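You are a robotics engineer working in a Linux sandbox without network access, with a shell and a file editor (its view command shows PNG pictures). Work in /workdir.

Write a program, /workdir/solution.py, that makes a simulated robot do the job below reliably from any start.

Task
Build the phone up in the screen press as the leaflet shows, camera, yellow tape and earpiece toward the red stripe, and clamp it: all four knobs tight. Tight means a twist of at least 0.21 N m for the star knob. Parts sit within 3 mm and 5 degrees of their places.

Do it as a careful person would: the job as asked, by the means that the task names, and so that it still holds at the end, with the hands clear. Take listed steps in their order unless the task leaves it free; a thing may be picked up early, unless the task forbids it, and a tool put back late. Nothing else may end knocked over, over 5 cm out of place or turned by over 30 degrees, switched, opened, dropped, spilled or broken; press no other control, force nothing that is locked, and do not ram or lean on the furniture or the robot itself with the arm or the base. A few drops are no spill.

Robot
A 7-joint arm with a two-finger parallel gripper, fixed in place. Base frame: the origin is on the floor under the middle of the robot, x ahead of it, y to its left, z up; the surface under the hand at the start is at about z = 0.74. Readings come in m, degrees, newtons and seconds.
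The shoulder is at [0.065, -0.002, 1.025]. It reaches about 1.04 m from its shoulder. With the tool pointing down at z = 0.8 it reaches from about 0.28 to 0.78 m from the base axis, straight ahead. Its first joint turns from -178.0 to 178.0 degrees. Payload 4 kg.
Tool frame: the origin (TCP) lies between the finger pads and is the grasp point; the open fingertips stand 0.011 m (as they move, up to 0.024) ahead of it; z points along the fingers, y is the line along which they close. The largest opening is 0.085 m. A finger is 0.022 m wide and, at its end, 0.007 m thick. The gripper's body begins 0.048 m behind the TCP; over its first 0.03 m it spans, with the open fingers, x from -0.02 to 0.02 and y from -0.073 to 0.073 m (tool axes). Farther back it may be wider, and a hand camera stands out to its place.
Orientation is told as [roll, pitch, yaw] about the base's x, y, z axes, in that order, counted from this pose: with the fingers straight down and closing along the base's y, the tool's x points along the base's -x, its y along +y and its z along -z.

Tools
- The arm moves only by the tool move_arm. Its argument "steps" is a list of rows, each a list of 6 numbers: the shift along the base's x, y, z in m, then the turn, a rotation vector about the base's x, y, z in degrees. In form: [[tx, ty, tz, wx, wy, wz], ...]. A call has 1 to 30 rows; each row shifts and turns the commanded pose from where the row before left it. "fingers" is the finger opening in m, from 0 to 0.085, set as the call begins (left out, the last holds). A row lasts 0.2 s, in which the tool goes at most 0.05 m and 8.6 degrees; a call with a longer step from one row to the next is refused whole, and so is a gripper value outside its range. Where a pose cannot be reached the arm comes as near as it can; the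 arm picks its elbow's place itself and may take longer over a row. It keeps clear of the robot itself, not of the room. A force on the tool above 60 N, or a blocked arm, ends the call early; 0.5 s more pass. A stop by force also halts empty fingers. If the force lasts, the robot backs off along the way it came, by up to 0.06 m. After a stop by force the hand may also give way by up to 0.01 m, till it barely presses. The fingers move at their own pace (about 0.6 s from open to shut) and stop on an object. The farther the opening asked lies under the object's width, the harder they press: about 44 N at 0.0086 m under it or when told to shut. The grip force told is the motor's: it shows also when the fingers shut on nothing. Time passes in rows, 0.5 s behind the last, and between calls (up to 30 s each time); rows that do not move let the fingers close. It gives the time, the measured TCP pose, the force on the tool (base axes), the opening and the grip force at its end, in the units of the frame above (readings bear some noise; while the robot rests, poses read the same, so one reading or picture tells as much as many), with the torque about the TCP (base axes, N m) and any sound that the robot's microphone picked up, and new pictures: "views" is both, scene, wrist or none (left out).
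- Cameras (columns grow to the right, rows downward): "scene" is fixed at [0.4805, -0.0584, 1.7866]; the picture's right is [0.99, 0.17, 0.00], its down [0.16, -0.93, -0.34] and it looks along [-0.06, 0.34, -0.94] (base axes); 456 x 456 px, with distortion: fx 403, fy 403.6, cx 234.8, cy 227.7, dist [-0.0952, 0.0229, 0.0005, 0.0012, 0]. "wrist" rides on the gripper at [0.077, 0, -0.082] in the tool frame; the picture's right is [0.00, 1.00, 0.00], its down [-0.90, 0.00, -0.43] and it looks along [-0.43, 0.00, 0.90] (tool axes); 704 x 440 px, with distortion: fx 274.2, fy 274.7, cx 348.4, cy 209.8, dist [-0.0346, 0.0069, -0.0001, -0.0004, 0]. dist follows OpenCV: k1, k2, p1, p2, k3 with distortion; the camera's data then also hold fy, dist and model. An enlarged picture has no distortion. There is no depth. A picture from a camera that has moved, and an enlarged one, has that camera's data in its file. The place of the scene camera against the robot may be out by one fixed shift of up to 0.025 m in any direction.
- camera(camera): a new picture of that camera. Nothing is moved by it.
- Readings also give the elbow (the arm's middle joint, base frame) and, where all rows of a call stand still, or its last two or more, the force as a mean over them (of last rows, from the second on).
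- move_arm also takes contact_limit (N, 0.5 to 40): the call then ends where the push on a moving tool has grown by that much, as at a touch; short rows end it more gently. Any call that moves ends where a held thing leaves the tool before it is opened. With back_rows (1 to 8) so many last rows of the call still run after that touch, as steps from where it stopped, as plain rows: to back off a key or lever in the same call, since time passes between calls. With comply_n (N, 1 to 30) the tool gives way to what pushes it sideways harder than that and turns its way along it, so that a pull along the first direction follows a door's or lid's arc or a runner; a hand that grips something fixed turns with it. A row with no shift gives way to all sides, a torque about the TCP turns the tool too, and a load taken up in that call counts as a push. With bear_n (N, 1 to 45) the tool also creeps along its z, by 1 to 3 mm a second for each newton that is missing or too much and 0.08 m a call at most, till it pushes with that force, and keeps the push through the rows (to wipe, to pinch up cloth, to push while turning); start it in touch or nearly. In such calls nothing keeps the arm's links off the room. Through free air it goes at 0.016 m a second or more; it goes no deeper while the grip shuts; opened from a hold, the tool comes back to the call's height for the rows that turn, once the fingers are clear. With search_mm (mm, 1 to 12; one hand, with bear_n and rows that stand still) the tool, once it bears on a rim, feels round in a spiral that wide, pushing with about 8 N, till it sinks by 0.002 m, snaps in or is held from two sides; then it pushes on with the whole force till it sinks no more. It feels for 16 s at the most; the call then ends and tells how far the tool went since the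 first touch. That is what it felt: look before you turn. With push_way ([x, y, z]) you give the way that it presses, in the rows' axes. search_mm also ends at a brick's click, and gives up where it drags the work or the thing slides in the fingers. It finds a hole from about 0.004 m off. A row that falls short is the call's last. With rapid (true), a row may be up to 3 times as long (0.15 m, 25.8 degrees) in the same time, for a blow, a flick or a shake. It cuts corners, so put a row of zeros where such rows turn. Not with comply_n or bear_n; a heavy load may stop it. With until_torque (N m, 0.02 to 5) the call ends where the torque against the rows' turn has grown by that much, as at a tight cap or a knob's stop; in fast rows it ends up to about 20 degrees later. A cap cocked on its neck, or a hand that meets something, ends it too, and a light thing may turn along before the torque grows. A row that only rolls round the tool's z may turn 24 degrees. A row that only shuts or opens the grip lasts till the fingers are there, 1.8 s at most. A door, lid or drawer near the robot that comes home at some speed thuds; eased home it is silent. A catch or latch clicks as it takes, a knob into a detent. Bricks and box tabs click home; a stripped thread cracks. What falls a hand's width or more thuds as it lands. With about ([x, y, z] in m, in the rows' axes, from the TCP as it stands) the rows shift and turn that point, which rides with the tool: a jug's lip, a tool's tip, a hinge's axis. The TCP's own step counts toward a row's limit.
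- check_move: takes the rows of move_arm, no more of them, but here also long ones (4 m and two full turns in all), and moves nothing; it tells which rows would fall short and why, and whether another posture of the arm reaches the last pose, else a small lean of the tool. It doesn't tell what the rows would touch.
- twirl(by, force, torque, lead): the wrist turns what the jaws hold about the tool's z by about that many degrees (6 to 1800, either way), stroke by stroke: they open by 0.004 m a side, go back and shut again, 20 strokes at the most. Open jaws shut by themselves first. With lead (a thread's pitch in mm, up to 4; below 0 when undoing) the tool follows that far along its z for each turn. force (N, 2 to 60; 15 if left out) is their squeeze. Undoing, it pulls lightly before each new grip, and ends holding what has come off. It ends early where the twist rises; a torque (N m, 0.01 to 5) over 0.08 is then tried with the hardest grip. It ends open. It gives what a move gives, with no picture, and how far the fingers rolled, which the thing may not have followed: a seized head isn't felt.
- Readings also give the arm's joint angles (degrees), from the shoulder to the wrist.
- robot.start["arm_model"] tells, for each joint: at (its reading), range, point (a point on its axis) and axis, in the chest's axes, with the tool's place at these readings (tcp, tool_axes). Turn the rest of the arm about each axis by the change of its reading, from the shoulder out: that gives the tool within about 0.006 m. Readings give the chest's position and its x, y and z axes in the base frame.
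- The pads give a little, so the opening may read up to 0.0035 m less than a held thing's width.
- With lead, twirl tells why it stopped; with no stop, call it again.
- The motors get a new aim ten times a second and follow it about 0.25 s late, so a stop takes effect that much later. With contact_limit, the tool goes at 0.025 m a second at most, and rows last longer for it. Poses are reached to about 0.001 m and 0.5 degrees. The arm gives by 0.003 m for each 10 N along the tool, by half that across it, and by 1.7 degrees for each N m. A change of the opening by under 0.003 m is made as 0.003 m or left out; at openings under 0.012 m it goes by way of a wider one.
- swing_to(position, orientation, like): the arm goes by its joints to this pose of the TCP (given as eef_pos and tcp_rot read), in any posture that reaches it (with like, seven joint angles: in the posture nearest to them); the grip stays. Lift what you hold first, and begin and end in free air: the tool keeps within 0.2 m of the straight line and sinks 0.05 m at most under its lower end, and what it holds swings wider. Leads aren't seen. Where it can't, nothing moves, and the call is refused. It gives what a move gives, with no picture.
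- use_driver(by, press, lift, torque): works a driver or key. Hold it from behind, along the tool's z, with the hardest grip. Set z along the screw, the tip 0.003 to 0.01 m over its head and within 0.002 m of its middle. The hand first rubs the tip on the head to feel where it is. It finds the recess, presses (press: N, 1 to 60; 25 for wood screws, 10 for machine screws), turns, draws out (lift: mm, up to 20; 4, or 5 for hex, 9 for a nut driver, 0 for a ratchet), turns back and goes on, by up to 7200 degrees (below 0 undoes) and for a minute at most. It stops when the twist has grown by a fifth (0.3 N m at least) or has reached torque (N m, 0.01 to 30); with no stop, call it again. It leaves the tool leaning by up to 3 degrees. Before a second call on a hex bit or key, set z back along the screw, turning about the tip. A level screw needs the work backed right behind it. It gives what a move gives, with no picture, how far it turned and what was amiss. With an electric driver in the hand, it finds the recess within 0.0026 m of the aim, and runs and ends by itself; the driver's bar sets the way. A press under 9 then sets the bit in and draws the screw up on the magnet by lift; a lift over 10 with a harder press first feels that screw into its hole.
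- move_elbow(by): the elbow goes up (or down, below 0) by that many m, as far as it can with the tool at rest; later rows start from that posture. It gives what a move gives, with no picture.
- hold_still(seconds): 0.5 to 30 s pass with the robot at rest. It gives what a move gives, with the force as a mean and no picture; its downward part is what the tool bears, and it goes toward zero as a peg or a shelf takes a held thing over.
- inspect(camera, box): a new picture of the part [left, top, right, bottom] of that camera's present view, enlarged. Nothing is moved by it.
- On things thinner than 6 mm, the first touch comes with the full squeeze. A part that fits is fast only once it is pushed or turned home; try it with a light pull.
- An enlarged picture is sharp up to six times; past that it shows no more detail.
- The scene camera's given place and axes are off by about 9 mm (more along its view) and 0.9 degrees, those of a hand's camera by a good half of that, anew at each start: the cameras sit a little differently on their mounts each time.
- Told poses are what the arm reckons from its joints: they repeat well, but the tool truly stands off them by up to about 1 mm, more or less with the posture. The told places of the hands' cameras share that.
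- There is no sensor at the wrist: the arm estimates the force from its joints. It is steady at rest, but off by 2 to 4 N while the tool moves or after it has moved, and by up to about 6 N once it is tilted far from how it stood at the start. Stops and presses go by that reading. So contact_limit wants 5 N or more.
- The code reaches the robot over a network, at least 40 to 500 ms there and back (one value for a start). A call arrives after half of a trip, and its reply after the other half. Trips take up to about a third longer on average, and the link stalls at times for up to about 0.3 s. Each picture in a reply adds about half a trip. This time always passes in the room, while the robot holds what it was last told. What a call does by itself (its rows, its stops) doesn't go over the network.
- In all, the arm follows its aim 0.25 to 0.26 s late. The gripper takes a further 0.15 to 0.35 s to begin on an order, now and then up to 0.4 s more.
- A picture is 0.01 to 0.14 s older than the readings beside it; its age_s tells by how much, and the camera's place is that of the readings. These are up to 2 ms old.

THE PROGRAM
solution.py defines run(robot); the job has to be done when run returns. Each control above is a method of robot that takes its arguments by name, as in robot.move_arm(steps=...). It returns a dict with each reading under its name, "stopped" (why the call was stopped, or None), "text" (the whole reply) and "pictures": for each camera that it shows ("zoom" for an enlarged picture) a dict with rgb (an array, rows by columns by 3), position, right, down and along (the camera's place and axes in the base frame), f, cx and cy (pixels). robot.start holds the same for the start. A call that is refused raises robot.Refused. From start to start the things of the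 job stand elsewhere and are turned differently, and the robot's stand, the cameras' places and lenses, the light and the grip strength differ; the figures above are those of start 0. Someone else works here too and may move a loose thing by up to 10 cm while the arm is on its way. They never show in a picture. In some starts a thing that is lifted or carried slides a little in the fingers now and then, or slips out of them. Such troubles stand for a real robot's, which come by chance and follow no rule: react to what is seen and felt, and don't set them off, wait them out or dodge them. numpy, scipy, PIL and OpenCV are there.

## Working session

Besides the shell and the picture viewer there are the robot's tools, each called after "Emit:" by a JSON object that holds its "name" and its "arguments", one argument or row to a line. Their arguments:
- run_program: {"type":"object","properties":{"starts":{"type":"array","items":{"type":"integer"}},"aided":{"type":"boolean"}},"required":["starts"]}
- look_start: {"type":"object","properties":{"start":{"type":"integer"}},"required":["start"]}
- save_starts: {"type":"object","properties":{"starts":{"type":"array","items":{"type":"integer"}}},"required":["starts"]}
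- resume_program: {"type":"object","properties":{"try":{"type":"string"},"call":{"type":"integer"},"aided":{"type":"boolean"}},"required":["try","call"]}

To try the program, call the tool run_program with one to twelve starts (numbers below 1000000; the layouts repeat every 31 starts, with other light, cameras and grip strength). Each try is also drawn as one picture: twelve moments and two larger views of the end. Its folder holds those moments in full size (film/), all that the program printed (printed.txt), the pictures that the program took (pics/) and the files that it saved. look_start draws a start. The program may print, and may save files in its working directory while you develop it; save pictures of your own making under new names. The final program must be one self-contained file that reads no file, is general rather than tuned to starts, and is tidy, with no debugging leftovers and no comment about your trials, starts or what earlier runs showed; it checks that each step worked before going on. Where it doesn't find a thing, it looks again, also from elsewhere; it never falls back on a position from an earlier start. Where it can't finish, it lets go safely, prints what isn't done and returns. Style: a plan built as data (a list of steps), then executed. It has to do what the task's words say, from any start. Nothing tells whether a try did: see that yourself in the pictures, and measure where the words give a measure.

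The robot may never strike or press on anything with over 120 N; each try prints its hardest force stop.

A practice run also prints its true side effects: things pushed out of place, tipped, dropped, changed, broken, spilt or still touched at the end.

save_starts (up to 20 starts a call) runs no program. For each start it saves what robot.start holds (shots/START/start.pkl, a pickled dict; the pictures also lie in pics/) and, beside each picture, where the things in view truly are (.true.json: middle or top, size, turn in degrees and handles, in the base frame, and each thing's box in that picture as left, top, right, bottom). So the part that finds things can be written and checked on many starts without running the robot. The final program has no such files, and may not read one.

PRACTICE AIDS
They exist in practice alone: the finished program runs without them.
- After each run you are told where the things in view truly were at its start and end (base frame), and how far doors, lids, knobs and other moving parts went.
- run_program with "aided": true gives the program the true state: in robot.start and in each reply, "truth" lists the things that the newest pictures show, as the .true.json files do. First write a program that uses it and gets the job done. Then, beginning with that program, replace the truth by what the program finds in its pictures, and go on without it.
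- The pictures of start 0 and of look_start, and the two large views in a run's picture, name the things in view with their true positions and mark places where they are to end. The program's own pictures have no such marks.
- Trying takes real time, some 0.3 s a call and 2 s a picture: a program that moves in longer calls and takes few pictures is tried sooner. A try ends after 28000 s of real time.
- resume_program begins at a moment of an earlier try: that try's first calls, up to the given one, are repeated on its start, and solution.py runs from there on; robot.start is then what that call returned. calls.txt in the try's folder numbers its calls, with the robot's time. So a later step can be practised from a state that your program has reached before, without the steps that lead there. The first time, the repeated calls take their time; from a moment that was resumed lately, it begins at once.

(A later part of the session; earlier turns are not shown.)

```bash
cd /workdir && cat src/70_find.py src/75_choose.py
```

```text
class Finder(Scout):
    """Finds a part and measures how it lies."""

    def close_up(self, thing, border=0.006):
        if thing.shape in SMALL_PARTS:
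            return self.arm.zoom(thing.middle + rect(-22, 22, -22, 22, 0), 0)
        return self.arm.zoom(apply(thing.T, thing.shape.points), border)

    def find(self, shape):
        """A loose part of this shape, measured."""
        bench, sweeps = self.bench, [0.52, 0.64, 0.42]
        while True:
            things = [thing for thing in bench.loose if thing.shape is shape]
            if things:
                thing = min(things, key=lambda thing: thing.doubt + gap(thing.middle, self.arm.T[:3, 3]) / 4)
                if self.examine_small(thing) if shape in SMALL_PARTS else self.examine_flat(thing):
                    return thing
            elif sweeps:
                views = self.sweep(sweeps.pop(0))
                bench.find_parts(views)
                if shape in SMALL_PARTS:
                    bench.find_strays(shape, views)
            else:
                raise Lost('the part is nowhere in sight')

    def examine_small(self, thing):
        """Measure a small part and its close neighbours; tells whether it is there."""
        bench, views = self.bench, {thing: []}
        for count in range(1, 5):
            self.look_at(thing.middle, (0.17, 0.21), views[thing])
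            if count == 1:
                bench.refresh([self.arm.picture()], thing.middle)
                if thing not in bench.loose:
                    return False
                views.update({other: [] for other in bench.loose if other.rough and gap(other.middle, thing.middle) < 0.05})
            for each in views:
                views[each].append(self.close_up(each))
            if count > 1 and self.identify(thing, views[thing], 0.06 if count < 4 else 0):
                for other in list(views)[1:]:
                    self.identify(other, views[other], 0.03)
                return True
        bench.loose.remove(thing)
        bench.duds.append((thing.shape, thing.middle))
        return False

    def identify(self, thing, views, lead):
        """Set a small part's pose from its pictures, if they leave no doubt of it."""
        bench, shape = self.bench, thing.shape
        result, ahead = recognise(shape, views, thing.middle, bench.ground, bench.bodies(thing))
        if result.score < 0.6 or ahead < lead:
            return False
        T, rest = result.T, rest_of(shape, result.T)[0]
        if apart(T, rest)[1] < 5:
            foot = lowest(shape, rest)
            rest = shifted(rest, Z * np.clip(bench.ground(foot) - foot[2], -1.5 * MM, 1.5 * MM))
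            T = fit(shape, rest, views, (1, 0.5), belief(rest, (2, 2, 0.03), (0.05, 0.05, 5)), bench.bodies(thing), 0.5).T
        thing.T, thing.measured = canonical(shape, T), True
        return True

    def examine_flat(self, thing):
        """Measure a flat part; tells whether it is there."""
        bench, shape, views = self.bench, thing.shape, []
        self.look_at(thing.middle, (0.22, 0.26))
        bench.loose.remove(thing)
        found = bench.find_flat(shape, *bench.chart([self.arm.picture()], thing.middle, 0.19))
        if found and not (thing.fallen and gap(found.middle, thing.middle) > 0.06):
            thing.T = found.T
        elif found:
            bench.loose.append(found)
        if not (found or thing.fallen):
            return False
        bench.loose.append(thing)
        for count in range(1, 5):
            if count > 1:
                self.look_at(thing.middle, (0.19, 0.23), views)
            views.append(self.close_up(thing, 0.04 if thing.fallen else 0.02))
            T = self.place_flat(thing, views, 0.7 if count < 3 else 0.55) if count > 1 else None
            if T is not None:
                thing.T, thing.measured, thing.fallen = self.laid(shape, T, views, bench.bodies(thing)), True, False
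                return True
        bench.loose.remove(thing)
        return False

    def place_flat(self, thing, views, needed):
        """A flat part's pose in its pictures, or None. It lies level as a rule, but may have fallen askew."""
        bench, shape, others = self.bench, thing.shape, self.bench.bodies(thing)
        twins = [other.middle for other in bench.built + bench.loose if other.shape is shape and other is not thing]

        def guess(height, yaw):
            return flat(*thing.T[:2, 3], bench.level + height * MM, heading(thing.T[:3, 0]) + yaw)

        def worth(result):
            alone = all(np.linalg.norm(apply(result.T, shape.middle) - twin) > 8 * MM for twin in twins)
            return min(result.score, 1.6 * result.worst) * alone

        fits = [locate(shape, T, views, 8, belief(T, (6, 6, 3), (3, 3, 6)), others, (-3, 0, 3))
                for T in (guess(height, yaw) for height in (REST_HEIGHT, WOOD_HEIGHT, 0) for yaw in (0, 180))]
        if max(map(worth, fits)) < 0.72:
            levels = [bench.ground(thing.middle + way) - bench.level for way in circle(0, 0, 40, 0, 8)]
            heights = np.arange(min(levels) / MM, max(levels) / MM + 25, 8)
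            fits += hunt(shape, [guess(height, yaw) for height in heights for yaw in range(-24, 25, 3)], views, 30, others)
        best = max(fits, key=worth)
        return best.T if worth(best) > needed else None

    def laid(self, shape, T, views, others):
        """A flat part's pose, made level and set on its support where it is close to that."""
        level = min((self.bench.level + height * MM for height in (REST_HEIGHT, WOOD_HEIGHT, 0)),
                    key=lambda z: abs(z - T[2, 3]))
        if angle(T[:3, 2], Z) > 2 or abs(level - T[2, 3]) > 1.5 * MM:
            return T
        T = flat(*T[:2, 3], level, heading(T[:3, 0]))
        return fit(shape, T, views, (1, 0.5), belief(T, (2, 2, 0.03), (0.02, 0.02, 3)), others, 0.5).T


# ---------------------------------------------------------------- choosing a grip

APPROACH, STEEPEST = 0.035, 53
WIDE_PLAY, NARROW_PLAY = 12 * MM, 6 * MM


@dataclass
class Move:
    """How a part is picked up, and where it goes: by way of a `gate` to its seat, or down again to be gripped anew."""
    grip: np.ndarray
    width: float
    play: float
    goal: np.ndarray
    gate: np.ndarray = None

    @property
    def final(self):
        return self.gate is not None


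def headroom(T, openings, obstacles):
    """How far a tool pose must be raised for the hand to be clear of the obstacles."""
    points = apply(T, np.vstack([hand_skin(opening) for opening in openings]))
    return next((by for by in np.arange(0, 20, 0.5) * MM if clearance(points + by * Z, obstacles, MM) > 0.7 * MM), np.inf)


class Chooser:
    """Chooses the move that takes a measured part nearest to its seat."""

    def __init__(self, chain, bench, thing, step):
        self.chain, self.bench, self.thing, self.step = chain, bench, thing, step
        self.firm, self.movable = bench.firm(thing), bench.movable(thing)
        self.spots = bench.bare_spots(thing)

    def reached(self, T, way):
        return all(self.chain.posture(shifted(T, share * way), 1) is not None for share in (0, 1))

    @staticmethod
    def swept(T, width, play, way):
        opened = apply(T, hand_skin(width + play))
        return np.vstack([apply(T, hand_skin(width))] + [opened + share * way for share in (0, 0.25, 0.5, 1)])

    def picking(self, grip, width):
        """What it costs to pick the part up by a grip, and how far to open; None if it cannot be done."""
        T = self.thing.T @ grip
        way, options = -APPROACH * T[:3, 2], []
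        failed = sum(4 for other in self.bench.failed_grips if np.less(apart(T, other), (0.012, 20)).all())
        if self.reached(T, way):
            for cost, play in ((0, WIDE_PLAY), (0.5, NARROW_PLAY)):
                points = self.swept(T, width, play, way)
                if clearance(points, self.firm, 2 * MM) > 0.9 * MM:
                    crowded = 2 - clearance(points, self.movable, 2 * MM) / MM
                    options.append((cost + failed + crowded, play))
                    if crowded < 0.01:
                        break
        return min(options, default=None)

    def gate(self, goal, grip):
        """Where the part waits on its way to a seat, or None. The phone's parts stay low and pass between the studs."""
        shape, press = self.thing.shape, self.bench.press
        if shape not in PHONE_PARTS:
            return shifted(goal, (self.step.entry + 18) * MM * Z)
        near = np.sign(apply(inv(press), self.thing.middle)[0]) * (0.05 + shape.points[:, 0].max())
        for gate in (pose(goal[:3, :3], apply(press, [x, 0, 0.033])) for x in (near, -near)):
            joints = self.chain.posture(gate @ grip, 1)
            if joints is not None and np.abs(joints - self.chain.posture(goal @ grip)).max() < 60:
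                return gate

    def seating(self, grip, width):
        """A seat for the part, turned so that the hand can set it in by this grip, and its gate; or None."""
        goals = [place @ flat(0, 0, 0, yaw) for place in self.bench.vacant(self.step) for yaw in self.step.yaws]
        goals = [goal for goal in goals if self.reached(goal @ grip, 0.05 * Z)]
        for goal in sorted(goals, key=lambda goal: np.abs(self.chain.posture(goal @ grip)[4:7:2]).sum()):
            T, gate = goal @ grip, self.gate(goal, grip)
            if self.thing.shape in FLAT_PARTS:
                free = headroom(T, (width, width + NARROW_PLAY), self.firm) < min(self.step.entry + 9, 15) * MM
            else:
                free = clearance(self.swept(T, width, NARROW_PLAY, 0.03 * Z), self.firm + self.movable, 2 * MM) > 1.2 * MM
            if free and gate is not None:
                return goal, gate

    def resting(self, grip, width, up, height):
        """A pose over a bare spot, with this direction up, that the hand can let the part go in, or None.

        The part lies crosswise to the arm there, since the hand leans best to its sides.
        """
        shape, R = self.thing.shape, aligning(up, Z)
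        across = heading(R @ (Z if abs(up[2]) < 0.93 else grip[:3, 2]))
        for spot, side in product(self.spots, (90, -90, 65, -65)):
            turned = turn(Z, heading(spot - self.bench.shoulder) + side - across) @ R
            goal = pose(turned, np.r_[(spot - turned @ shape.middle)[:2], spot[2] + height])
            way = -APPROACH * (goal @ grip)[:3, 2]
            if self.reached(goal @ grip, way) and clearance(
                    self.swept(goal @ grip, width, NARROW_PLAY, way), self.firm + self.movable, 2 * MM) > 0.9 * MM:
                return goal, None

    def candidates(self, grips):
        """Rows of a cost, a grip's index, the part's direction that is to be up and its height when let go."""
        shape, T = self.thing.shape, self.thing.T
        floor = min(self.bench.ground(self.thing.middle + 0.015 * way) for way in (X, -X, Y, -Y))
        usable = np.flatnonzero((grips.leans(T[2, :3]) < STEEPEST)
                                & (grips.lowest(T[2, :3], NARROW_PLAY) > floor - T[2, 3] + 0.9 * MM))
        grips = grips[usable]
        base = grips.weakness + (grips.leans(T[2, :3]) / 30) ** 2
        final = grips.leans(Z) < self.step.lean
        if shape is KNOB:
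            final &= np.linalg.norm(grips.poses[:, :2, 3], axis=1) < 0.5 * MM
        rows = [np.c_[base + (grips.leans(Z) / 15) ** 2, usable, np.zeros((len(usable), 4))][final]]
        now = rest_of(shape, T)[1] if shape in RESTS else 0
        for up, count, tumble, margin in set_downs(shape) if shape in RESTS else ():
            touching = -(shape.points @ up).min()
            height = np.maximum(touching, 1.5 * MM - grips.lowest(up, NARROW_PLAY))
            fall = (height - touching) / MM
            risk = (tumble / 25) ** 2 + fall / 3 + np.maximum(12 + 2 * fall - margin, 0)
            idle = (count >= now > 0) * (1 + len(self.bench.set_downs))
            cost = base + (grips.leans(up) / 30) ** 2 + risk + 8 * (1 + count + idle)
            for axis, before in self.bench.set_downs:
                cost = cost + 4 * (np.abs(grips.poses[:, :3, 1] @ axis) > 0.9) * (angle(up, before) < 15)
            good = (grips.leans(up) < STEEPEST) & (fall < 6)
            rows.append(np.c_[cost, usable, np.tile(up, (len(usable), 1)), height][good])
        rows = np.vstack(rows)
        return rows[rows[:, 0].argsort()]

    def choose(self):
        """The best move, or None if the part cannot be gripped where it lies."""
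        grips, picks, misses = grips_of(self.thing.shape), {}, Counter()
        least, best = np.inf, None
        for cost, k, *up, height in self.candidates(grips):
            k, final = int(k), not any(up)
            if cost >= least or (best and len(picks) > 2500):
                break
            if k not in picks:
                picks[k] = self.picking(grips.poses[k], grips.widths[k])
            if picks[k] and cost + picks[k][0] < least and misses[k] < 6:
                grip, width = grips.poses[k], grips.widths[k]
                end = self.seating(grip, width) if final else self.resting(grip, width, np.array(up), height)
                misses[k] += not end
                if end:
                    least, best = cost + picks[k][0], Move(grip, width, picks[k][1], *end)
        return best
```

```bash
cd /workdir && cat src/80_work.py src/90_run.py
```

```text
# ---------------------------------------------------------------- picking up and setting in

SQUEEZE, YIELD, FREE_TWIST = 9 * MM, 0.3 * MM, 0.08


@dataclass
class Held:
    """A part in the fingers: its pose in the tool's frame, and the tool's pose where it was picked up."""
    thing: Thing
    T: np.ndarray
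    width: float
    source: np.ndarray

    @property
    def shape(self):
        return self.thing.shape


class Handler(Finder):
    """Picks parts up and puts them down."""

    def pick(self, thing, move):
        """Grip a measured part and lift it."""
        arm, bench, shape = self.arm, self.bench, thing.shape
        arm.fingers(move.width + move.play)
        self.travel(thing.T @ move.grip @ pose(p=-APPROACH * Z))
        prior = belief(thing.T, (2, 2, 0.03), (0.03, 0.03, 0.03 if shape is SPACER else 2))
        result = locate(shape, thing.T, [self.close_up(thing)], 4, prior, bench.bodies(thing))
        if result.score < 0.4 or apart(result.T, thing.T)[0] > 3 * MM:
            raise Trouble('the part is not where it was')
        thing.T = result.T
        T = thing.T @ move.grip
        arm.line(T @ pose(p=-10 * MM * Z), 0.01, contact_limit=10)
        arm.line(T, 2 * MM, contact_limit=8)
        if apart(arm.T, T)[0] > 2 * MM:
            arm.line(T @ pose(p=-APPROACH * Z))
            raise Trouble('the fingers met something on their way to the part')
        arm.fingers(move.width - SQUEEZE)
        off = difference(inv(arm.T) @ thing.T, inv(move.grip)) * [1, 0, 1, 0, 1, 0]
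        self.held = Held(thing, nudged(inv(move.grip), off), move.width, arm.T)
        bench.loose.remove(thing)
        self.regard(True)
        if not arm.shift(0.012 * Z, 0.004, contact_limit=20):
            raise Trouble('the part is stuck')
        arm.shift(0.018 * Z, 0.01)

    def regard(self, fresh=False):
        """Measure how the part sits in the fingers.

        One picture shows well where a part is across the line of sight, but poorly how far off
        it is. So its height is taken as it was, unless it has slid, and then it has slid downward.
        """
        arm, held = self.arm, self.held
        if abs(arm.opening - held.width + 1.5 * MM) > 3.5 * MM:
            raise Slip('the part is not in the fingers')
        arm.rest()
        shape, large = SQUASHED_PAD if held.shape is PAD else held.shape, held.shape in FLAT_PARTS
        views, others = [arm.zoom(apply(arm.T @ held.T, shape.points), 0.012)], self.bench.bodies()
        T, across = arm.T @ held.T, arm.T[:3, 1]
        ahead = unit(np.cross(across, Z))
        axes = np.column_stack([ahead, across, np.cross(ahead, across)])

        def near(start, spread, prior):
            prior, yaws = (spinning(prior), SPINS[KNOB] - 30) if shape is KNOB else (prior, (0,))
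            return locate(shape, start, views, spread, prior, others, yaws, axes.T[:2])

        result = near(T, 4, belief(T, (3, 1, 0.03), (0.15, 0.1, 1) if large else (0.3, 0.7, 0.7), axes))
        moved = not fresh and abs((result.T - T)[:3, 3] @ ahead) > 1 * MM
        if moved or result.score < 0.6:
            prior = belief(T, (2 if large else 0.3, 1, 5), (1, 15, 2), axes)
            starts = [nudged(T, np.r_[axes[:, 2] * sunk * MM, across * np.radians(tip)])
                      for sunk in (0, -4, -8, 4) for tip in (0, -7, 7)]
            slid = best_of(near(start, 6, prior) for start in starts)
            if slid.score > result.score + (-0.1 if moved else 0.15):
                result = slid
        if result.score < 0.3:
            raise Trouble('the part does not sit in the fingers as it should')
        held.T = inv(arm.T) @ result.T
        return result

    def let_go(self, way=None):
        arm, held = self.arm, self.held
        held.thing.T, self.held = arm.T @ held.T, None
        arm.fingers(max(held.width + NARROW_PLAY, arm.opening))
        arm.shift(-APPROACH * arm.T[:3, 2] if way is None else way, 0.008)

    def lay_down(self, T):
        """Lower the hand to a pose, or till the part touches, and leave the part there to be measured anew."""
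        arm, thing = self.arm, self.held.thing
        arm.line(shifted(T, 9 * MM * Z), 0.005, contact_limit=10)
        arm.line(T, 1 * MM, contact_limit=5)
        self.let_go()
        if thing.shape in SMALL_PARTS:
            thing.T, thing.measured, thing.doubt = pose(p=thing.middle), False, -1.0
        self.bench.loose.append(thing)

    def set_down(self, goal):
        """Put the held part on a bare spot."""
        self.travel(shifted(goal @ inv(self.held.T), 0.02 * Z))
        self.regard()
        self.lay_down(goal @ inv(self.held.T))

    def put_back(self):
        """Return the held part to where it was picked up."""
        arm, source = self.arm, self.held.source
        arm.shift(Z * max(self.bench.level + 0.115 - arm.T[2, 3], 0), 0.01)
        self.travel(shifted(source, 0.03 * Z))
        self.lay_down(source)

    def drag(self, thing, way, spin=0.0):
        """Press on a part with the shut fingers and draw it along."""
        arm, obstacles = self.arm, self.bench.firm(thing)
        top = np.r_[thing.middle[:2], apply(thing.T, thing.shape.points)[:, 2].max()]
        if thing.shape in FLAT_PARTS:
            top = apply(thing.T, thing.shape.middle * [1, 1, 2])
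        out, options = self.outward(top), []
        for lean, yaw, ahead in product((0, 15, -15, 30), range(0, 360, 30), (0, 6 * MM)):
            R = turn(np.cross(out, Z), lean) @ turn(Z, yaw + heading(self.bench.press[:3, 0])) @ DOWN
            T = pose(R, top + ahead * unit(way) - R[:, 2] * fingertip(0) + Z * 8 * MM * abs(np.sin(np.radians(lean))))
            stops = [shifted(T, by) for by in (0.05 * Z, 0 * Z, way / 2, way)]
            postures = [arm.chain.posture(stop, 1) for stop in stops]
            if all(joints is not None for joints in postures):
                room = clearance(np.vstack([apply(stop, hand_skin(0)) for stop in stops]), obstacles, 4 * MM)
                cost = (ahead / 6 - room) / MM + abs(lean) / 15 + np.abs(postures[0] - arm.joints).max() / 200
                options += [(cost, len(options), T)] * bool(room > 0)
        if not options:
            raise Trouble('the hand has no room at the part')
        T = min(options)[2]
        arm.fingers(0)
        self.travel(shifted(T, 0.05 * Z))
        arm.line(shifted(T, 4 * MM * Z), 0.01, contact_limit=8)
        arm.line(shifted(T, -6 * MM * Z), 1 * MM, contact_limit=5)
        end = nudged(arm.aim, np.r_[way, 0, 0, np.radians(spin)])
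        arm.rows(rows_between(arm.aim, end, np.linalg.norm(way) / 14, 1) + [REST] * 2, bear_n=6)
        arm.shift(0.05 * Z, 0.008)

    def dislodge(self, thing):
        """Draw a part that cannot be gripped to a better place."""
        way = self.bench.way_out(thing)
        self.drag(thing, way)
        self.bench.loose.remove(thing)
        thing.T = shifted(thing.T, way)
        self.look_after(thing)

    def look_after(self, thing):
        """Look where a part has got to that has left the fingers."""
        bench, place = self.bench, apply(thing.T, thing.shape.middle)
        if thing.shape in FLAT_PARTS:
            thing.T, thing.doubt, thing.fallen = flat(*place[:2], bench.ground(place), heading(thing.T[:3, 0])), -1.0, True
            bench.loose.append(thing)
        else:
            self.look_at(np.r_[place[:2], bench.level], (0.28, 0.24))
            views = [self.arm.picture()]
            bench.refresh(views, place, 0.22)
            bench.find_strays(thing.shape, views)


# ---------------------------------------------------------------- setting parts in

class Worker(Handler):
    """Does the steps of the plan."""

    def sight(self, guide):
        """The pose of the press or of a part built in, as the camera sees it from here."""
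        view = self.arm.zoom(apply(guide.T, guide.shape.points))
        others = [(solid, thing.T) for thing in self.bench.built if thing is not guide for solid in thing.solids]
        others += placed(self.held.shape, self.arm.T @ self.held.T) if self.held else []
        result = fit(guide.shape, guide.T, [view], (2.5, 1.5, 0.8, 0.5),
                     belief(guide.T, (1, 1, 0.2), (0.05, 0.05, 0.3)), others)
        return result.T if result.score > 0.5 else guide.T

    def bring(self, move):
        """Carry the held part over its seat."""
        self.travel(move.gate @ inv(self.held.T))
        if self.held.shape in PHONE_PARTS:
            self.regard()
            self.arm.line(shifted(move.goal, Z * (move.gate - move.goal)[2, 3]) @ inv(self.held.T), 0.015)

    def line_up(self, step, goal):
        """Hold the part right over its seat; tells the tool's pose at the seat and how high it must stay over that."""
        arm, bench, held = self.arm, self.bench, self.held
        guide = next((thing for thing in bench.built if thing.shape is step.guide), Thing(PRESS, bench.press))
        for count in range(6):
            self.regard()
            goal = step.nearest(goal, arm.T @ held.T)
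            T = self.sight(guide) @ inv(guide.T) @ goal @ inv(held.T)
            drop = step.thread * MM
            if held.shape in FLAT_PARTS:
                drop = headroom(T, (arm.opening, held.width + NARROW_PLAY), bench.firm())
            if drop == np.inf:
                raise Trouble('the hand has no room at the seat')
            over = shifted(T, max((step.entry + 3.5) * MM, drop) * Z)
            if count and arm.misses(over) < (0.4 + 0.1 * count) * step.margin * MM and abs((over - arm.T)[2, 3]) < 1.5 * MM:
                break
            arm.settle(over, 0.35 * step.margin * MM)
        return T, drop

    def lower(self, level, push):
        """Sink to a level in short steps, giving way to a sloping rim; tells how far over it the hand was held up."""
        arm, give = self.arm, push * YIELD
        while True:
            lag = arm.T[:3, 3] - arm.aim[:3, 3]
            left = arm.aim[2, 3] - level + give
            if lag[2] > max(give, 2 * MM):
                arm.rest()
                lag = arm.T[:3, 3] - arm.aim[:3, 3]
            if lag[2] > max(give, 2 * MM) or left < 1 * MM:
                return arm.T[2, 3] - level
            aside = lag * [1, 1, 0] * (lag[2] > 1.2 * MM)
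            if not arm.shift(aside - min(left, 2.5 * MM) * Z, 1.3 * MM):
                return arm.T[2, 3] - level

    def set_in(self, step, goal):
        """Lower the held part into its seat and let it go."""
        arm, held = self.arm, self.held
        for _ in range(4):
            T, drop = self.line_up(step, goal)
            level, allowed = T[2, 3] + drop, max(0.4 * (step.entry * MM - drop), 2.5 * MM)
            push = step.push if drop <= step.thread * MM else 0
            if self.lower(level, push) > allowed and held.shape not in PHONE_PARTS:
                arm.rows([REST] * 3, bear_n=10, search_mm=3)
                self.lower(level, push)
            self.regard()
            if (arm.T @ held.T - goal)[2, 3] - drop < allowed:
                break
            arm.shift(Z * (T[2, 3] + (step.entry + 8) * MM - arm.aim[2, 3]), 0.004)
        else:
            raise Trouble('the part does not go into its seat')
        if step.thread:
            self.twirl(step.thread / 2 / LEAD * 360, FREE_TWIST)
        self.let_go(0.04 * Z)

    def twirl(self, degrees, torque):
        """Screw a knob down; tells whether the twist rose to the torque, and how far the fingers rolled."""
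        arm, rolled = self.arm, 0.0
        for _ in range(4):
            reading = arm.note(arm.robot.twirl(by=float(min(degrees - rolled, 1800)), force=15, torque=torque, lead=LEAD))
            arm.aim = arm.T
            rolled += abs(reading.get('fingers rolled', degrees))
            if reading['stopped'] or rolled > degrees - 100:
                break
        return 'twist' in str(reading['stopped']), rolled

    def measure(self, thing, step, goal, views):
        """The fit of a part that was let go over its seat. A flat part may ride on a rim."""
        shape = thing.shape
        starts = [goal] if shape is not KNOB else [shifted(goal, lift * MM * Z) for lift in (1, 4, 7)]
        for way in np.r_[goal[:3, :2].T, -goal[:3, :2].T] if shape in PHONE_PARTS else ():
            slope = step.entry * MM / np.ptp(apply(goal, shape.points) @ way)
            starts.append(nudged(goal, np.r_[way * 2 * MM + Z * step.entry * MM / 2, np.cross(way, Z) * slope]))
        prior = belief(goal, (3, 3, 3), (5, 5, 60 if shape is KNOB else 3))
        return best_of(locate(shape, T, views, 2.5, prior, self.bench.bodies(thing), SPINS[KNOB] if shape is KNOB else (0,))
                       for T in starts)

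    def inspect(self, thing, step, goal):
        """Look at a part from a few sides; tells whether it sits in its seat, or None if it is not seen there."""
        bench, shape, views = self.bench, thing.shape, []
        for count in range(1, 5):
            if count > 1:
                self.look_at(apply(goal, shape.middle), (0.19, 0.23), views)
            press = self.sight(Thing(PRESS, bench.press))
            views.append(self.arm.zoom(apply(goal, shape.points), 0.012))
            views[-1].T = bench.press @ inv(press) @ views[-1].T
            if count > 1:
                result = self.measure(thing, step, goal, views)
                aimed = step.nearest(goal, result.T)
                off = (apply(result.T, shape.points) - apply(aimed, shape.points)) / MM
                if result.score > 0.5 and np.hypot(*off.T[:2]).max() < 3 and off[:, 2].max() < 2.2 + 0.6 * step.thread:
                    thing.T = shifted(aimed, (result.T - goal)[:3, 3] * [1, 1, shape is KNOB])
                    return True
                if result.score > 0.5 and count > 2:
                    thing.T = result.T
                    return False

    def coax(self, thing, goal):
        """Draw a flat part that rides on a rim into its seat."""
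        d = difference(goal, thing.T)
        self.drag(thing, (d[:3] + unit(d[:3] * [1, 1, 0]) * 1.5 * MM) * [1, 1, 0], np.degrees(d[5]))

    def check(self, thing, step, goal):
        """See to it that a part sits in its seat, and list it as built in."""
        bench = self.bench
        guide = next((other for other in bench.built if other.shape is step.guide), None)
        if guide:
            goal = guide.T @ inv(bench.press) @ goal
        for tries in range(4, -1, -1):
            thing.T = goal
            bench.built.append(thing)
            seated = self.inspect(thing, step, goal)
            if seated:
                return
            on_stud = thing.shape is KNOB and gap(thing.T[:3, 3], goal[:3, 3]) < 3 * MM
            if seated is None or not tries or not (on_stud or thing.shape in PHONE_PARTS):
                break
            if on_stud:
                self.turn_knob(thing, 720, FREE_TWIST)
            else:
                self.coax(thing, goal)
            bench.built.remove(thing)
        bench.built.remove(thing)
        if seated is None:
            self.look_after(thing)
        else:
            bench.loose.append(thing)
        raise Trouble('the part does not sit in its seat')

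    def advance(self, step):
        """Take one part of a step to its seat, or to where it can be gripped better."""
        thing = self.find(step.shape)
        thing.doubt += 0.3
        move = Chooser(self.arm.chain, self.bench, thing, step).choose()
        if not move:
            return self.dislodge(thing)
        self.bench.failed_grips.append(thing.T @ move.grip)
        try:
            self.pick(thing, move)
            if move.final:
                self.bring(move)
                self.set_in(step, move.goal)
            else:
                self.bench.set_downs.append((move.grip[:3, 1], move.goal[2, :3]))
                self.set_down(move.goal)
        except Slip:
            if self.held:
                self.let_go(0.05 * Z)
            if not move.final or gap(thing.T[:3, 3], move.goal[:3, 3]) > 0.015:
                self.look_after(thing)
                raise
        self.bench.failed_grips.pop()
        if move.final:
            self.check(thing, step, move.goal)
            self.bench.set_downs.clear()

    def free_hand(self):
        if self.held:
            thing = self.held.thing
            try:
                self.put_back()
            except Slip:
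                self.let_go(0.05 * Z)
                self.look_after(thing)

    def fit_parts(self, step):
        for _ in range(8 + 8 * len(step.seats)):
            try:
                self.free_hand()
                self.advance(step)
            except Lost:
                raise
            except Trouble as trouble:
                print(f'{step.name}: {trouble}; trying again')
            if not self.bench.vacant(step):
                return
        raise Trouble('too many tries')

    def turn_knob(self, knob, degrees, torque):
        """Turn a knob that sits on its stud; tells whether it held against the torque."""
        arm = self.arm
        T = pose(turn(Z, heading(self.outward(knob.middle)) - 90) @ DOWN, apply(knob.T, [0, 0, 5 * MM + fingertip(0.0285)]))
        arm.fingers(0.042)
        self.travel(shifted(T, 0.03 * Z))
        arm.line(T, 0.005, contact_limit=10)
        if apart(arm.T, T)[0] > 3 * MM:
            arm.shift(0.03 * Z)
            raise Trouble('the fingers met something on their way to the knob')
        held, rolled = self.twirl(degrees, torque)
        left = knob.T[2, 3] - (self.bench.press @ KNOBS.seats[0])[2, 3]
        knob.T = shifted(knob.T, -Z * min(rolled / 360 * LEAD * MM, left))
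        arm.shift(0.03 * Z, 0.01)
        return held and rolled < 35

    def clamp(self, step):
        bench = self.bench
        seats = [bench.press @ step.knobs.seats[k] for k in (0, 2, 1, 3)]
        knobs = [min(bench.built, key=lambda thing: (thing.shape is not KNOB, apart(thing.T, T)[0])) for T in seats]
        for torque in step.torques:
            turns = [step.turn + max((knob.T - T)[2, 3] / MM - 0.8, 0) / LEAD * 360 for knob, T in zip(knobs, seats)]
            try:
                if all([self.turn_knob(knob, degrees, torque) for knob, degrees in zip(knobs, turns)]):
                    break
            except Trouble as trouble:
                print(f'{step.name}: {trouble}; trying again')
        else:
            raise Trouble('the knobs do not get tight')
        if not all(self.inspect(knob, replace(step.knobs, thread=0), T) for knob, T in zip(knobs, seats)):
            raise Trouble('a knob is tight, but not seen to bear on its spacer')

    def do(self, step):
        {Surveying: self.take_stock, Fitting: self.fit_parts, Clamping: self.clamp}[type(step)](step)

    def take_stock(self, step):
        for left in range(step.tries - 1, -1, -1):
            try:
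                return self.survey()
            except Trouble as trouble:
                if not left:
                    raise
                print(f'{step.name}: {trouble}; trying again')

    def retire(self):
        """Put down what is held and take the hand clear."""
        try:
            self.free_hand()
            self.travel(self.aloft(heading(self.outward(self.arm.T[:3, 3])), 0.45))
        except Trouble as trouble:
            print(f'going clear: {trouble}')
            if self.held:
                self.lay_down(shifted(self.arm.T, Z * (self.bench.level + 0.03 - self.arm.T[2, 3])))
            self.arm.shift(0.08 * Z, 0.01, contact_limit=10)


def run(robot):
    worker, steps = Worker(robot), list(PLAN)
    try:
        while steps:
            worker.do(steps[0])
            print('done:', steps.pop(0).name)
    except (Trouble, robot.Refused) as trouble:
        print(f'stopped: {trouble}')
        print('not done:', ', '.join(step.name for step in steps))
    worker.retire()
```

```bash
cd /workdir && cat dev/ed.py dev/dg.sh dev/rec.py dev/t4.py dev/t9.py dev/o12.py dev/off.py
```

```text
def sub(f,a,b,n=1):
    f='/workdir/src/'+f if not f.startswith(('/','dev')) else f
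    s=open(f).read(); assert s.count(a)>=1,(f,a); assert n==0 or s.count(a)==n,(f,a,s.count(a)); open(f,'w').write(s.replace(a,b))
def between(f,a,b,new):
    f='/workdir/src/'+f if not f.startswith(('/','dev')) else f
    s=open(f).read(); assert s.count(a)==1,(f,a,s.count(a)); i=s.index(a); j=s.index(b,i+1) if b else len(s); open(f,'w').write(s[:i]+new+s[j:])
#!/bin/bash
for r in /workdir/runs/$1*; do echo "## $(basename $r)"; grep -v '^$' $r/printed.txt | grep -E "${2:-^[a-zA-Z]|^=|SLID|inspect .*(False|None)|coax|look_after|put_back|REFUSED}" | cut -c1-${3:-170}; done
import pickle,time as _time,os as _os
LOG=[]
TAG=['']
NAMES={id(v):k for k,v in list(globals().items()) if isinstance(v,Shape)}
np.set_printoptions(suppress=True,precision=2,linewidth=170)
def show(T): return '%s yaw %.1f tilt %.1f'%(np.round(T[:3,3]*1000,1),heading(T[:3,0]),angle(T[:3,2],Z))
def sd(A,B):
    d=difference(inv(B)@A,np.eye(4)); return '%s %s'%(np.round(d[:3]*1000,2),np.round(np.degrees(d[3:]),1))
def dump_bench(b):
    th=lambda t:(NAMES[id(t.shape)],t.T,t.measured)
    return dict(level=b.level,outline=b.outline,fixtures={NAMES[id(k)]:v for k,v in b.fixtures.items()},loose=[th(t) for t in b.loose],built=[th(t) for t in b.built],spots=b.spots)
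def save(**extra):
    pickle.dump(LOG,open('log.pkl','wb')); pickle.dump(dict(extra,reads=READS,start=W[0].arm.robot.start),open('extra.pkl','wb'))
W=[None]
_view=Arm.view
def _logged(self,picture):
    v=_view(self,picture); w=W[0]; ok,enc=cv2.imencode('.png',picture['rgb'])
    LOG.append(dict(pic=dict(picture,rgb=None),png=enc,T=self.T,opening=self.opening,mount=self.mount,tag=TAG[0],t=self.reading['t'],call=CALLS[0],
                    bench=w and dict(dump_bench(w.bench),spots=None),held=w and w.held and (NAMES[id(w.held.shape)],w.held.T)))
    v.n=len(LOG)-1; return v
Arm.view=_logged
CALLS=[0]
READS=[]
class Spy:
    def __init__(s,r): s.r=r; s.start=r.start; s.Refused=r.Refused; s.truth=None
    def __getattr__(s,n):
        def call(**k):
            try: o=getattr(s.r,n)(**k)
            except s.Refused as e: print('   REFUSED',n,e); raise
            finally: CALLS[0]+=1
            READS.append((CALLS[0],n,k,{a:b for a,b in o.items() if a!='pictures'}))
            if o.get('truth'): s.truth=o['truth']
            if n=='twirl' or o.get('stopped') or k.get('bear_n') or 'sound' in o:
                print('   #%d'%CALLS[0],n,{a:b for a,b in k.items() if a not in ('steps','position','orientation','like')},'->',o.get('stopped'),np.array(o['eef_pos'])*1e3,'F',o['wrist_force'],'M',o['wrist_torque'],'op %.1f'%(o['opening']*1e3),o.get('sound',''),{a:b for a,b in o.items() if a in ('fingers rolled','strokes')} or '')
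            return o
        return call
def _wrap(cls,name,after=None):
    f=getattr(cls,name)
    def g(self,*a,**k):
        old=TAG[0]; TAG[0]=name; pre=(W[0].held.T.copy() if W[0].held else None)
        try: r=f(self,*a,**k)
        finally: TAG[0]=old
        if after: print(' %s #%d p%d'%(name,CALLS[0],len(LOG)-1),after(self,a,r,pre))
        return r
    setattr(cls,name,g)
LAST=[None]
_fit=fit
def fit(*a,**k):
    LAST[0]=_fit(*a,**k); return LAST[0]
def _nm(t): return NAMES[id(t.shape)]
_wrap(Worker,'sweep'); _wrap(Worker,'calibrate',lambda s,a,r,p:show(s.bench.press))
_wrap(Worker,'examine_small',lambda s,a,r,p:'%s %s %s'%(_nm(a[0]),r,show(a[0].T)))
_wrap(Worker,'examine_flat',lambda s,a,r,p:'%s %s %s %.2f'%(_nm(a[0]),r,show(a[0].T),LAST[0].score))
_wrap(Chooser,'choose',lambda s,a,m,p:'none' if not m else 'w%.0f+%.0f %.0f>%.0f %s'%(m.width*1e3,m.play*1e3,angle((s.thing.T@m.grip)[:3,2],-Z),angle((m.goal@m.grip)[:3,2],-Z),'seat' if m.final else 'down '+show(m.goal)))
_wrap(Worker,'pick',lambda s,a,r,p:'op %.1f grip %.0f'%(s.arm.opening*1e3,s.arm.reading['gripper_force']))
def _rg(s,a,r,p):
    d=np.r_[(apply(s.held.T,s.held.shape.middle)-apply(p,s.held.shape.middle))*1e3,np.degrees(difference(s.held.T,p)[3:])]
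    return '%s%.2f %s'%('SLID ' if abs(d[2])>0.8 or abs(d[4])>2 else '',r.score,d)
_wrap(Worker,'regard',_rg)
_wrap(Worker,'sight',lambda s,a,r,p:'%.2f %s'%(LAST[0].score,sd(r,a[0].T)))
_wrap(Worker,'measure',lambda s,a,r,p:'%.2f high %.1f %s'%(r.score,(apply(r.T,a[0].shape.points)[:,2]-apply(a[2],a[0].shape.points)[:,2]).max()*1e3,sd(r.T,a[2])))
_wrap(Worker,'inspect',lambda s,a,r,p:'%s'%r)
_wrap(Worker,'coax',lambda s,a,r,p:''); _wrap(Worker,'dislodge',lambda s,a,r,p:''); _wrap(Worker,'put_back',lambda s,a,r,p:''); _wrap(Worker,'look_after',lambda s,a,r,p:'')
_wrap(Arm,'settle',lambda s,a,r,p:'%.2f'%(s.misses(a[0])*1e3))
_let=Worker.let_go
def _let_go(self,*a,**k):
    print(' let_go #%d'%CALLS[0],show(inv(self.bench.press)@self.arm.T@self.held.T),'F',self.arm.force); return _let(self,*a,**k)
Worker.let_go=_let_go
_wrap(Worker,'lower',lambda s,a,r,p:'short %.1f lag %s F %s'%(r*1e3,(s.arm.T[:3,3]-s.arm.aim[:3,3])*1e3,s.arm.force))


_run=run
_W=Worker.__init__
def _init(self,robot):
    _W(self,robot); W[0]=self
Worker.__init__=_init
def run(robot):
    t0=_time.time()
    try:
        _run(Spy(robot))
    except Exception:
        import traceback; print('CRASH',traceback.format_exc())
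    finally:
        w=W[0]
        print('t',w.arm.reading['t'],'real',_time.time()-t0,'cpu',_time.process_time())
        save(bench=dump_bench(w.bench),mount=w.arm.mount,offset=w.arm.offset,camera=w.arm.camera)
        print('\n'*3000)

# stress: the harness itself lets parts go on the way, or sets them in off their seat
RNG=[None]; SEEN=Counter(); P_DROP,P_OFF=0.3,0.45
def _rng(w):
    if RNG[0] is None: RNG[0]=np.random.default_rng(int(abs(w.bench.press[0,3])*1e7)%100000+SEED)
    return RNG[0]
_bring=Worker.bring
def bring(self,move):
    r=_rng(self); sh=self.held.shape; SEEN[sh]+=1
    if SEEN[sh,'d']<2 and r.random()<(P_DROP if sh in SMALL_PARTS else 0.45):
        SEEN[sh,'d']+=1; u=r.uniform(0,1.5 if sh in PHONE_PARTS else 1.0)
        G=move.gate@inv(self.held.T)
        if u>1:
            self.travel(G); H=shifted(move.goal,Z*(move.gate-move.goal)[2,3])@inv(self.held.T)
            self.arm.line(nudged(G,difference(H,G)*(u-1)*2),0.015)
        else:
            T=nudged(self.arm.T,difference(G,self.arm.T)*u)
            pts=self.hull(); obs=self.bench.firm()+self.bench.movable()
            while clearance(apply(T,pts),obs)<0.008: T=shifted(T,0.005*Z)
            if self.arm.chain.posture(T) is None: return _bring(self,move)
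            self.travel(T)
        print('STRESS drop',NAMES[id(sh)],'#%d'%CALLS[0],'u %.2f'%u,show(inv(self.bench.press)@self.arm.T@self.held.T))
        self.arm.rows([REST]*3,fingers=min(self.held.width+0.008,0.085)); self.arm.rows([REST],fingers=max(self.held.width-SQUEEZE,0))
        raise Slip('stress')
    return _bring(self,move)
Worker.bring=bring
_set_in=Worker.set_in
def set_in(self,step,goal):
    r=_rng(self); sh=self.held.shape
    if sh in PHONE_PARTS and not SEEN[sh,'o'] and r.random()<P_OFF:
        SEEN[sh,'o']+=1; a=r.uniform(0,360); d=r.uniform(2,3.5)*MM
        T,drop=self.line_up(step,goal); by=turn(Z,a)@X*d
        self.arm.shift(by); print('STRESS off',NAMES[id(sh)],'#%d'%CALLS[0],goal[:3,:3].T@by*1e3)
        return self.let_go(0.04*Z)
    return _set_in(self,step,goal)
Worker.set_in=set_in
SEED=0
import sys; sys.path.insert(0,'dev')
from off import *
for r in sys.argv[1:]:
    L,E=get(r); k=0
    while k<len(L):
        if L[k]['tag']!='inspect': k+=1; continue
        ks=[k]
        while ks[-1]+2<len(L) and L[ks[-1]+2]['tag']=='inspect' and L[ks[-1]+1]['tag']=='sight' and L[ks[-1]+2]['call']-L[ks[-1]]['call']<7 and len(L[ks[-1]+2]['bench']['built'])==len(L[k]['bench']['built']): ks.append(ks[-1]+2)
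        w=worker(L,E,k); b=w.bench; k=ks[-1]+1
        th=b.built[-1]
        if th.shape not in S.FLAT_PARTS: continue
        views=[]
        for j in ks:
            v0,v=views_of(S,[L[j-1],L[j]]); w.arm.zoom=lambda *a,v0=v0:v0
            v.T=b.press@S.inv(w.sight(S.Thing(S.PRESS,b.press)))@v.T; views.append(v)
        out=[]
        for n in range(2,len(views)+1):
            f=w.measure(th,step_of(th.shape),th.T,views[:n]); off=(S.apply(f.T,th.shape.points)-S.apply(th.T,th.shape.points))*1e3
            out.append('%.2f/%.2f off %.1f high %.1f'%(f.score,f.worst,np.hypot(*off.T[:2]).max(),off[:,2].max()))
        print(r,ks[0],nm(th.shape),' | '.join(out),flush=True)
import sys,time; sys.path.insert(0,'/workdir/dev')
from viz import *
S=load('89'); np.set_printoptions(suppress=True,precision=1,linewidth=170)
nm=lambda sh:[n for n in dir(S) if getattr(S,n) is sh][0]
def get(r): return run_of(sorted(glob.glob('/workdir/runs/%s*'%r))[0])
class Rob:
    def __init__(s,start): s.start=start
def worker(L,E,k):
    w=S.Worker(Rob(E['start'])); b=bench_of(S,L[k]['bench']); b.shoulder=w.bench.shoulder; b.spots=E['bench']['spots']; w.bench=b
    a=w.arm; a.mount,a.offset,a.camera=E['mount'],E['offset'],E['camera']
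    return w
def at_call(w,E,c):
    o=[r for r in E['reads'] if r[0]<=c][-1][3]; w.arm.note(dict(o,stopped=None)); w.arm.aim=w.arm.T
def show(T): return '%s yaw %.1f tilt %.1f'%(np.round(T[:3,3]*1000,1),S.heading(T[:3,0]),S.angle(T[:3,2],S.Z))
def step_of(sh): return [s for s in S.PLAN if getattr(s,'shape',None) is sh][0]
```

```bash
cd /workdir && cp -r src old/src_039 && sed -e 's/if th.shape not in S.FLAT_PARTS: continue/if th.shape in S.FLAT_PARTS: continue/' dev/o12.py > dev/o13.py && (timeout 560 python3 dev/o13.py 034_start0 034_start3 038_start10 > /tmp/a.txt 2>&1 & timeout 560 python3 dev/o13.py 034_start7 031_start8 031_start9 > /tmp/b.txt 2>&1; wait); cat /tmp/a.txt /tmp/b.txt | cut -c1-150
```

```text
034_start0 25 STOP 
034_start0 27 STOP 
034_start0 41 STOP 0.78/0.67 off 0.4 high 0.2
034_start0 55 STOP 
034_start0 57 STOP 
034_start0 69 STOP 
034_start0 71 STOP 
034_start0 192 SPACER 0.97/0.95 off 0.9 high 0.5
034_start0 206 SPACER 0.99/0.96 off 0.9 high 0.4
034_start0 220 SPACER 0.98/0.96 off 0.5 high 0.4
034_start0 234 SPACER 0.90/0.82 off 0.2 high 0.2
034_start0 248 KNOB 0.65/0.60 off 11.6 high 3.8
034_start0 268 KNOB 0.73/0.66 off 7.2 high 3.6
034_start0 288 KNOB 0.71/0.68 off 8.3 high 3.5
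034_start0 302 KNOB 0.73/0.68 off 8.6 high 3.9
034_start0 306 KNOB 0.00/0.00 off 3.5 high 1.0 | 0.00/0.00 off 3.5 high 1.0 | 0.00/0.00 off 3.5 high 1.0 | 0.95/0.93 off 2.7 high 1.0 | 0.70/0.60 off 
034_start3 29 STOP 0.85/0.60 off 0.2 high 0.2
034_start3 43 STOP 0.69/0.62 off 0.6 high 0.4
034_start3 57 STOP 0.85/0.68 off 0.8 high -0.3
034_start3 73 STOP 
034_start3 75 STOP 
034_start3 192 SPACER 0.94/0.89 off 0.9 high 0.4
034_start3 212 SPACER 0.93/0.84 off 0.4 high 0.5
034_start3 226 SPACER 0.90/0.78 off 0.6 high 0.4
034_start3 246 SPACER 0.90/0.82 off 0.5 high 0.4
034_start3 260 KNOB 0.74/0.67 off 10.4 high 4.0
034_start3 282 KNOB 0.75/0.67 off 6.6 high 3.6
034_start3 296 KNOB 0.78/0.71 off 10.6 high 4.0
034_start3 316 KNOB 0.69/0.62 off 10.3 high 3.6
034_start3 320 KNOB 0.00/0.00 off 3.5 high 1.0 | 0.00/0.00 off 3.5 high 1.0 | 0.00/0.00 off 3.5 high 1.0 | 0.92/0.89 off 10.6 high 1.6 | 0.72/0.59 off
038_start10 31 STOP 0.88/0.80 off 0.7 high 0.0
038_start10 59 STOP 
038_start10 61 STOP 
038_start10 73 STOP 0.77/0.64 off 0.8 high 0.5
038_start10 82 STOP 0.83/0.60 off 0.2 high 0.2
038_start10 226 SPACER 0.88/0.81 off 0.2 high 0.2
038_start10 246 SPACER 0.96/0.92 off 0.5 high 0.4
038_start10 266 SPACER 0.99/0.99 off 0.9 high 0.3
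038_start10 280 SPACER 0.95/0.89 off 1.1 high 0.3
038_start10 294 KNOB 0.65/0.60 off 8.4 high 3.4
038_start10 308 KNOB 0.71/0.65 off 9.6 high 3.6
038_start10 328 KNOB 0.65/0.60 off 12.8 high 3.5
038_start10 342 KNOB 0.70/0.64 off 10.3 high 3.6
038_start10 346 KNOB 0.65/0.59 off 11.1 high 0.3 | 0.65/0.59 off 11.1 high 0.3 | 0.65/0.59 off 11.1 high 0.3 | 0.65/0.59 off 11.1 high 0.3 | 0.65/0.59
034_start7 25 STOP 0.81/0.55 off 0.6 high 0.4
034_start7 39 STOP 0.85/0.58 off 0.4 high 0.4
034_start7 53 STOP 0.91/0.80 off 0.5 high 0.5
034_start7 67 STOP 
034_start7 69 STOP 
034_start7 188 SPACER 0.99/0.97 off 0.9 high 0.5
034_start7 202 SPACER 0.98/0.96 off 0.8 high 0.5
034_start7 216 SPACER 0.97/0.94 off 1.0 high 0.5
034_start7 236 SPACER 0.96/0.94 off 0.4 high 0.5
034_start7 256 KNOB 0.71/0.66 off 10.6 high 4.0
034_start7 276 KNOB 0.74/0.69 off 13.7 high 4.1
034_start7 302 KNOB 0.64/0.54 off 6.1 high 3.9
034_start7 322 KNOB 0.71/0.67 off 9.7 high 4.0
034_start7 326 KNOB 0.64/0.51 off 1.9 high -0.3 | 0.64/0.51 off 1.9 high -0.3 | 0.64/0.51 off 1.9 high -0.3 | 0.91/0.88 off 11.0 high 1.1 | 0.62/0.52 
031_start8 26 STOP 0.85/0.64 off 0.5 high 0.3
031_start8 40 STOP 0.81/0.54 off 0.4 high 0.4
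031_start8 54 STOP 0.85/0.78 off 0.8 high 0.3
031_start8 68 STOP 0.89/0.82 off 0.4 high 0.4
031_start8 215 SPACER 0.94/0.86 off 0.3 high 0.5
031_start8 233 SPACER 0.95/0.91 off 0.9 high 0.1
031_start8 247 SPACER 0.99/0.98 off 0.8 high 0.4
031_start8 264 SPACER 0.91/0.79 off 0.7 high 0.0
031_start8 278 KNOB 0.74/0.65 off 10.2 high 3.7
031_start8 298 KNOB 0.78/0.71 off 7.3 high 3.8
031_start8 318 KNOB 0.74/0.66 off 11.9 high 4.3
031_start8 332 KNOB 0.81/0.77 off 7.5 high 4.0
031_start9 28 STOP 0.92/0.73 off 0.7 high 0.4
031_start9 42 STOP 0.84/0.57 off 0.3 high 0.3
031_start9 56 STOP 0.94/0.92 off 1.0 high 0.5
031_start9 83 STOP 0.92/0.89 off 1.0 high 0.4
031_start9 215 SPACER 0.92/0.85 off 0.5 high 0.3
031_start9 229 SPACER 0.98/0.95 off 0.5 high 0.5
031_start9 243 SPACER 0.99/0.97 off 0.9 high 0.7
031_start9 257 SPACER 0.96/0.92 off 0.4 high 0.4
031_start9 271 KNOB 0.58/0.21 off 1.3 high 5.5
031_start9 291 KNOB 0.69/0.64 off 10.4 high 3.9
031_start9 315 KNOB 0.67/0.58 off 6.5 high 3.8
031_start9 333 KNOB 0.73/0.67 off 1.1 high 4.0
```

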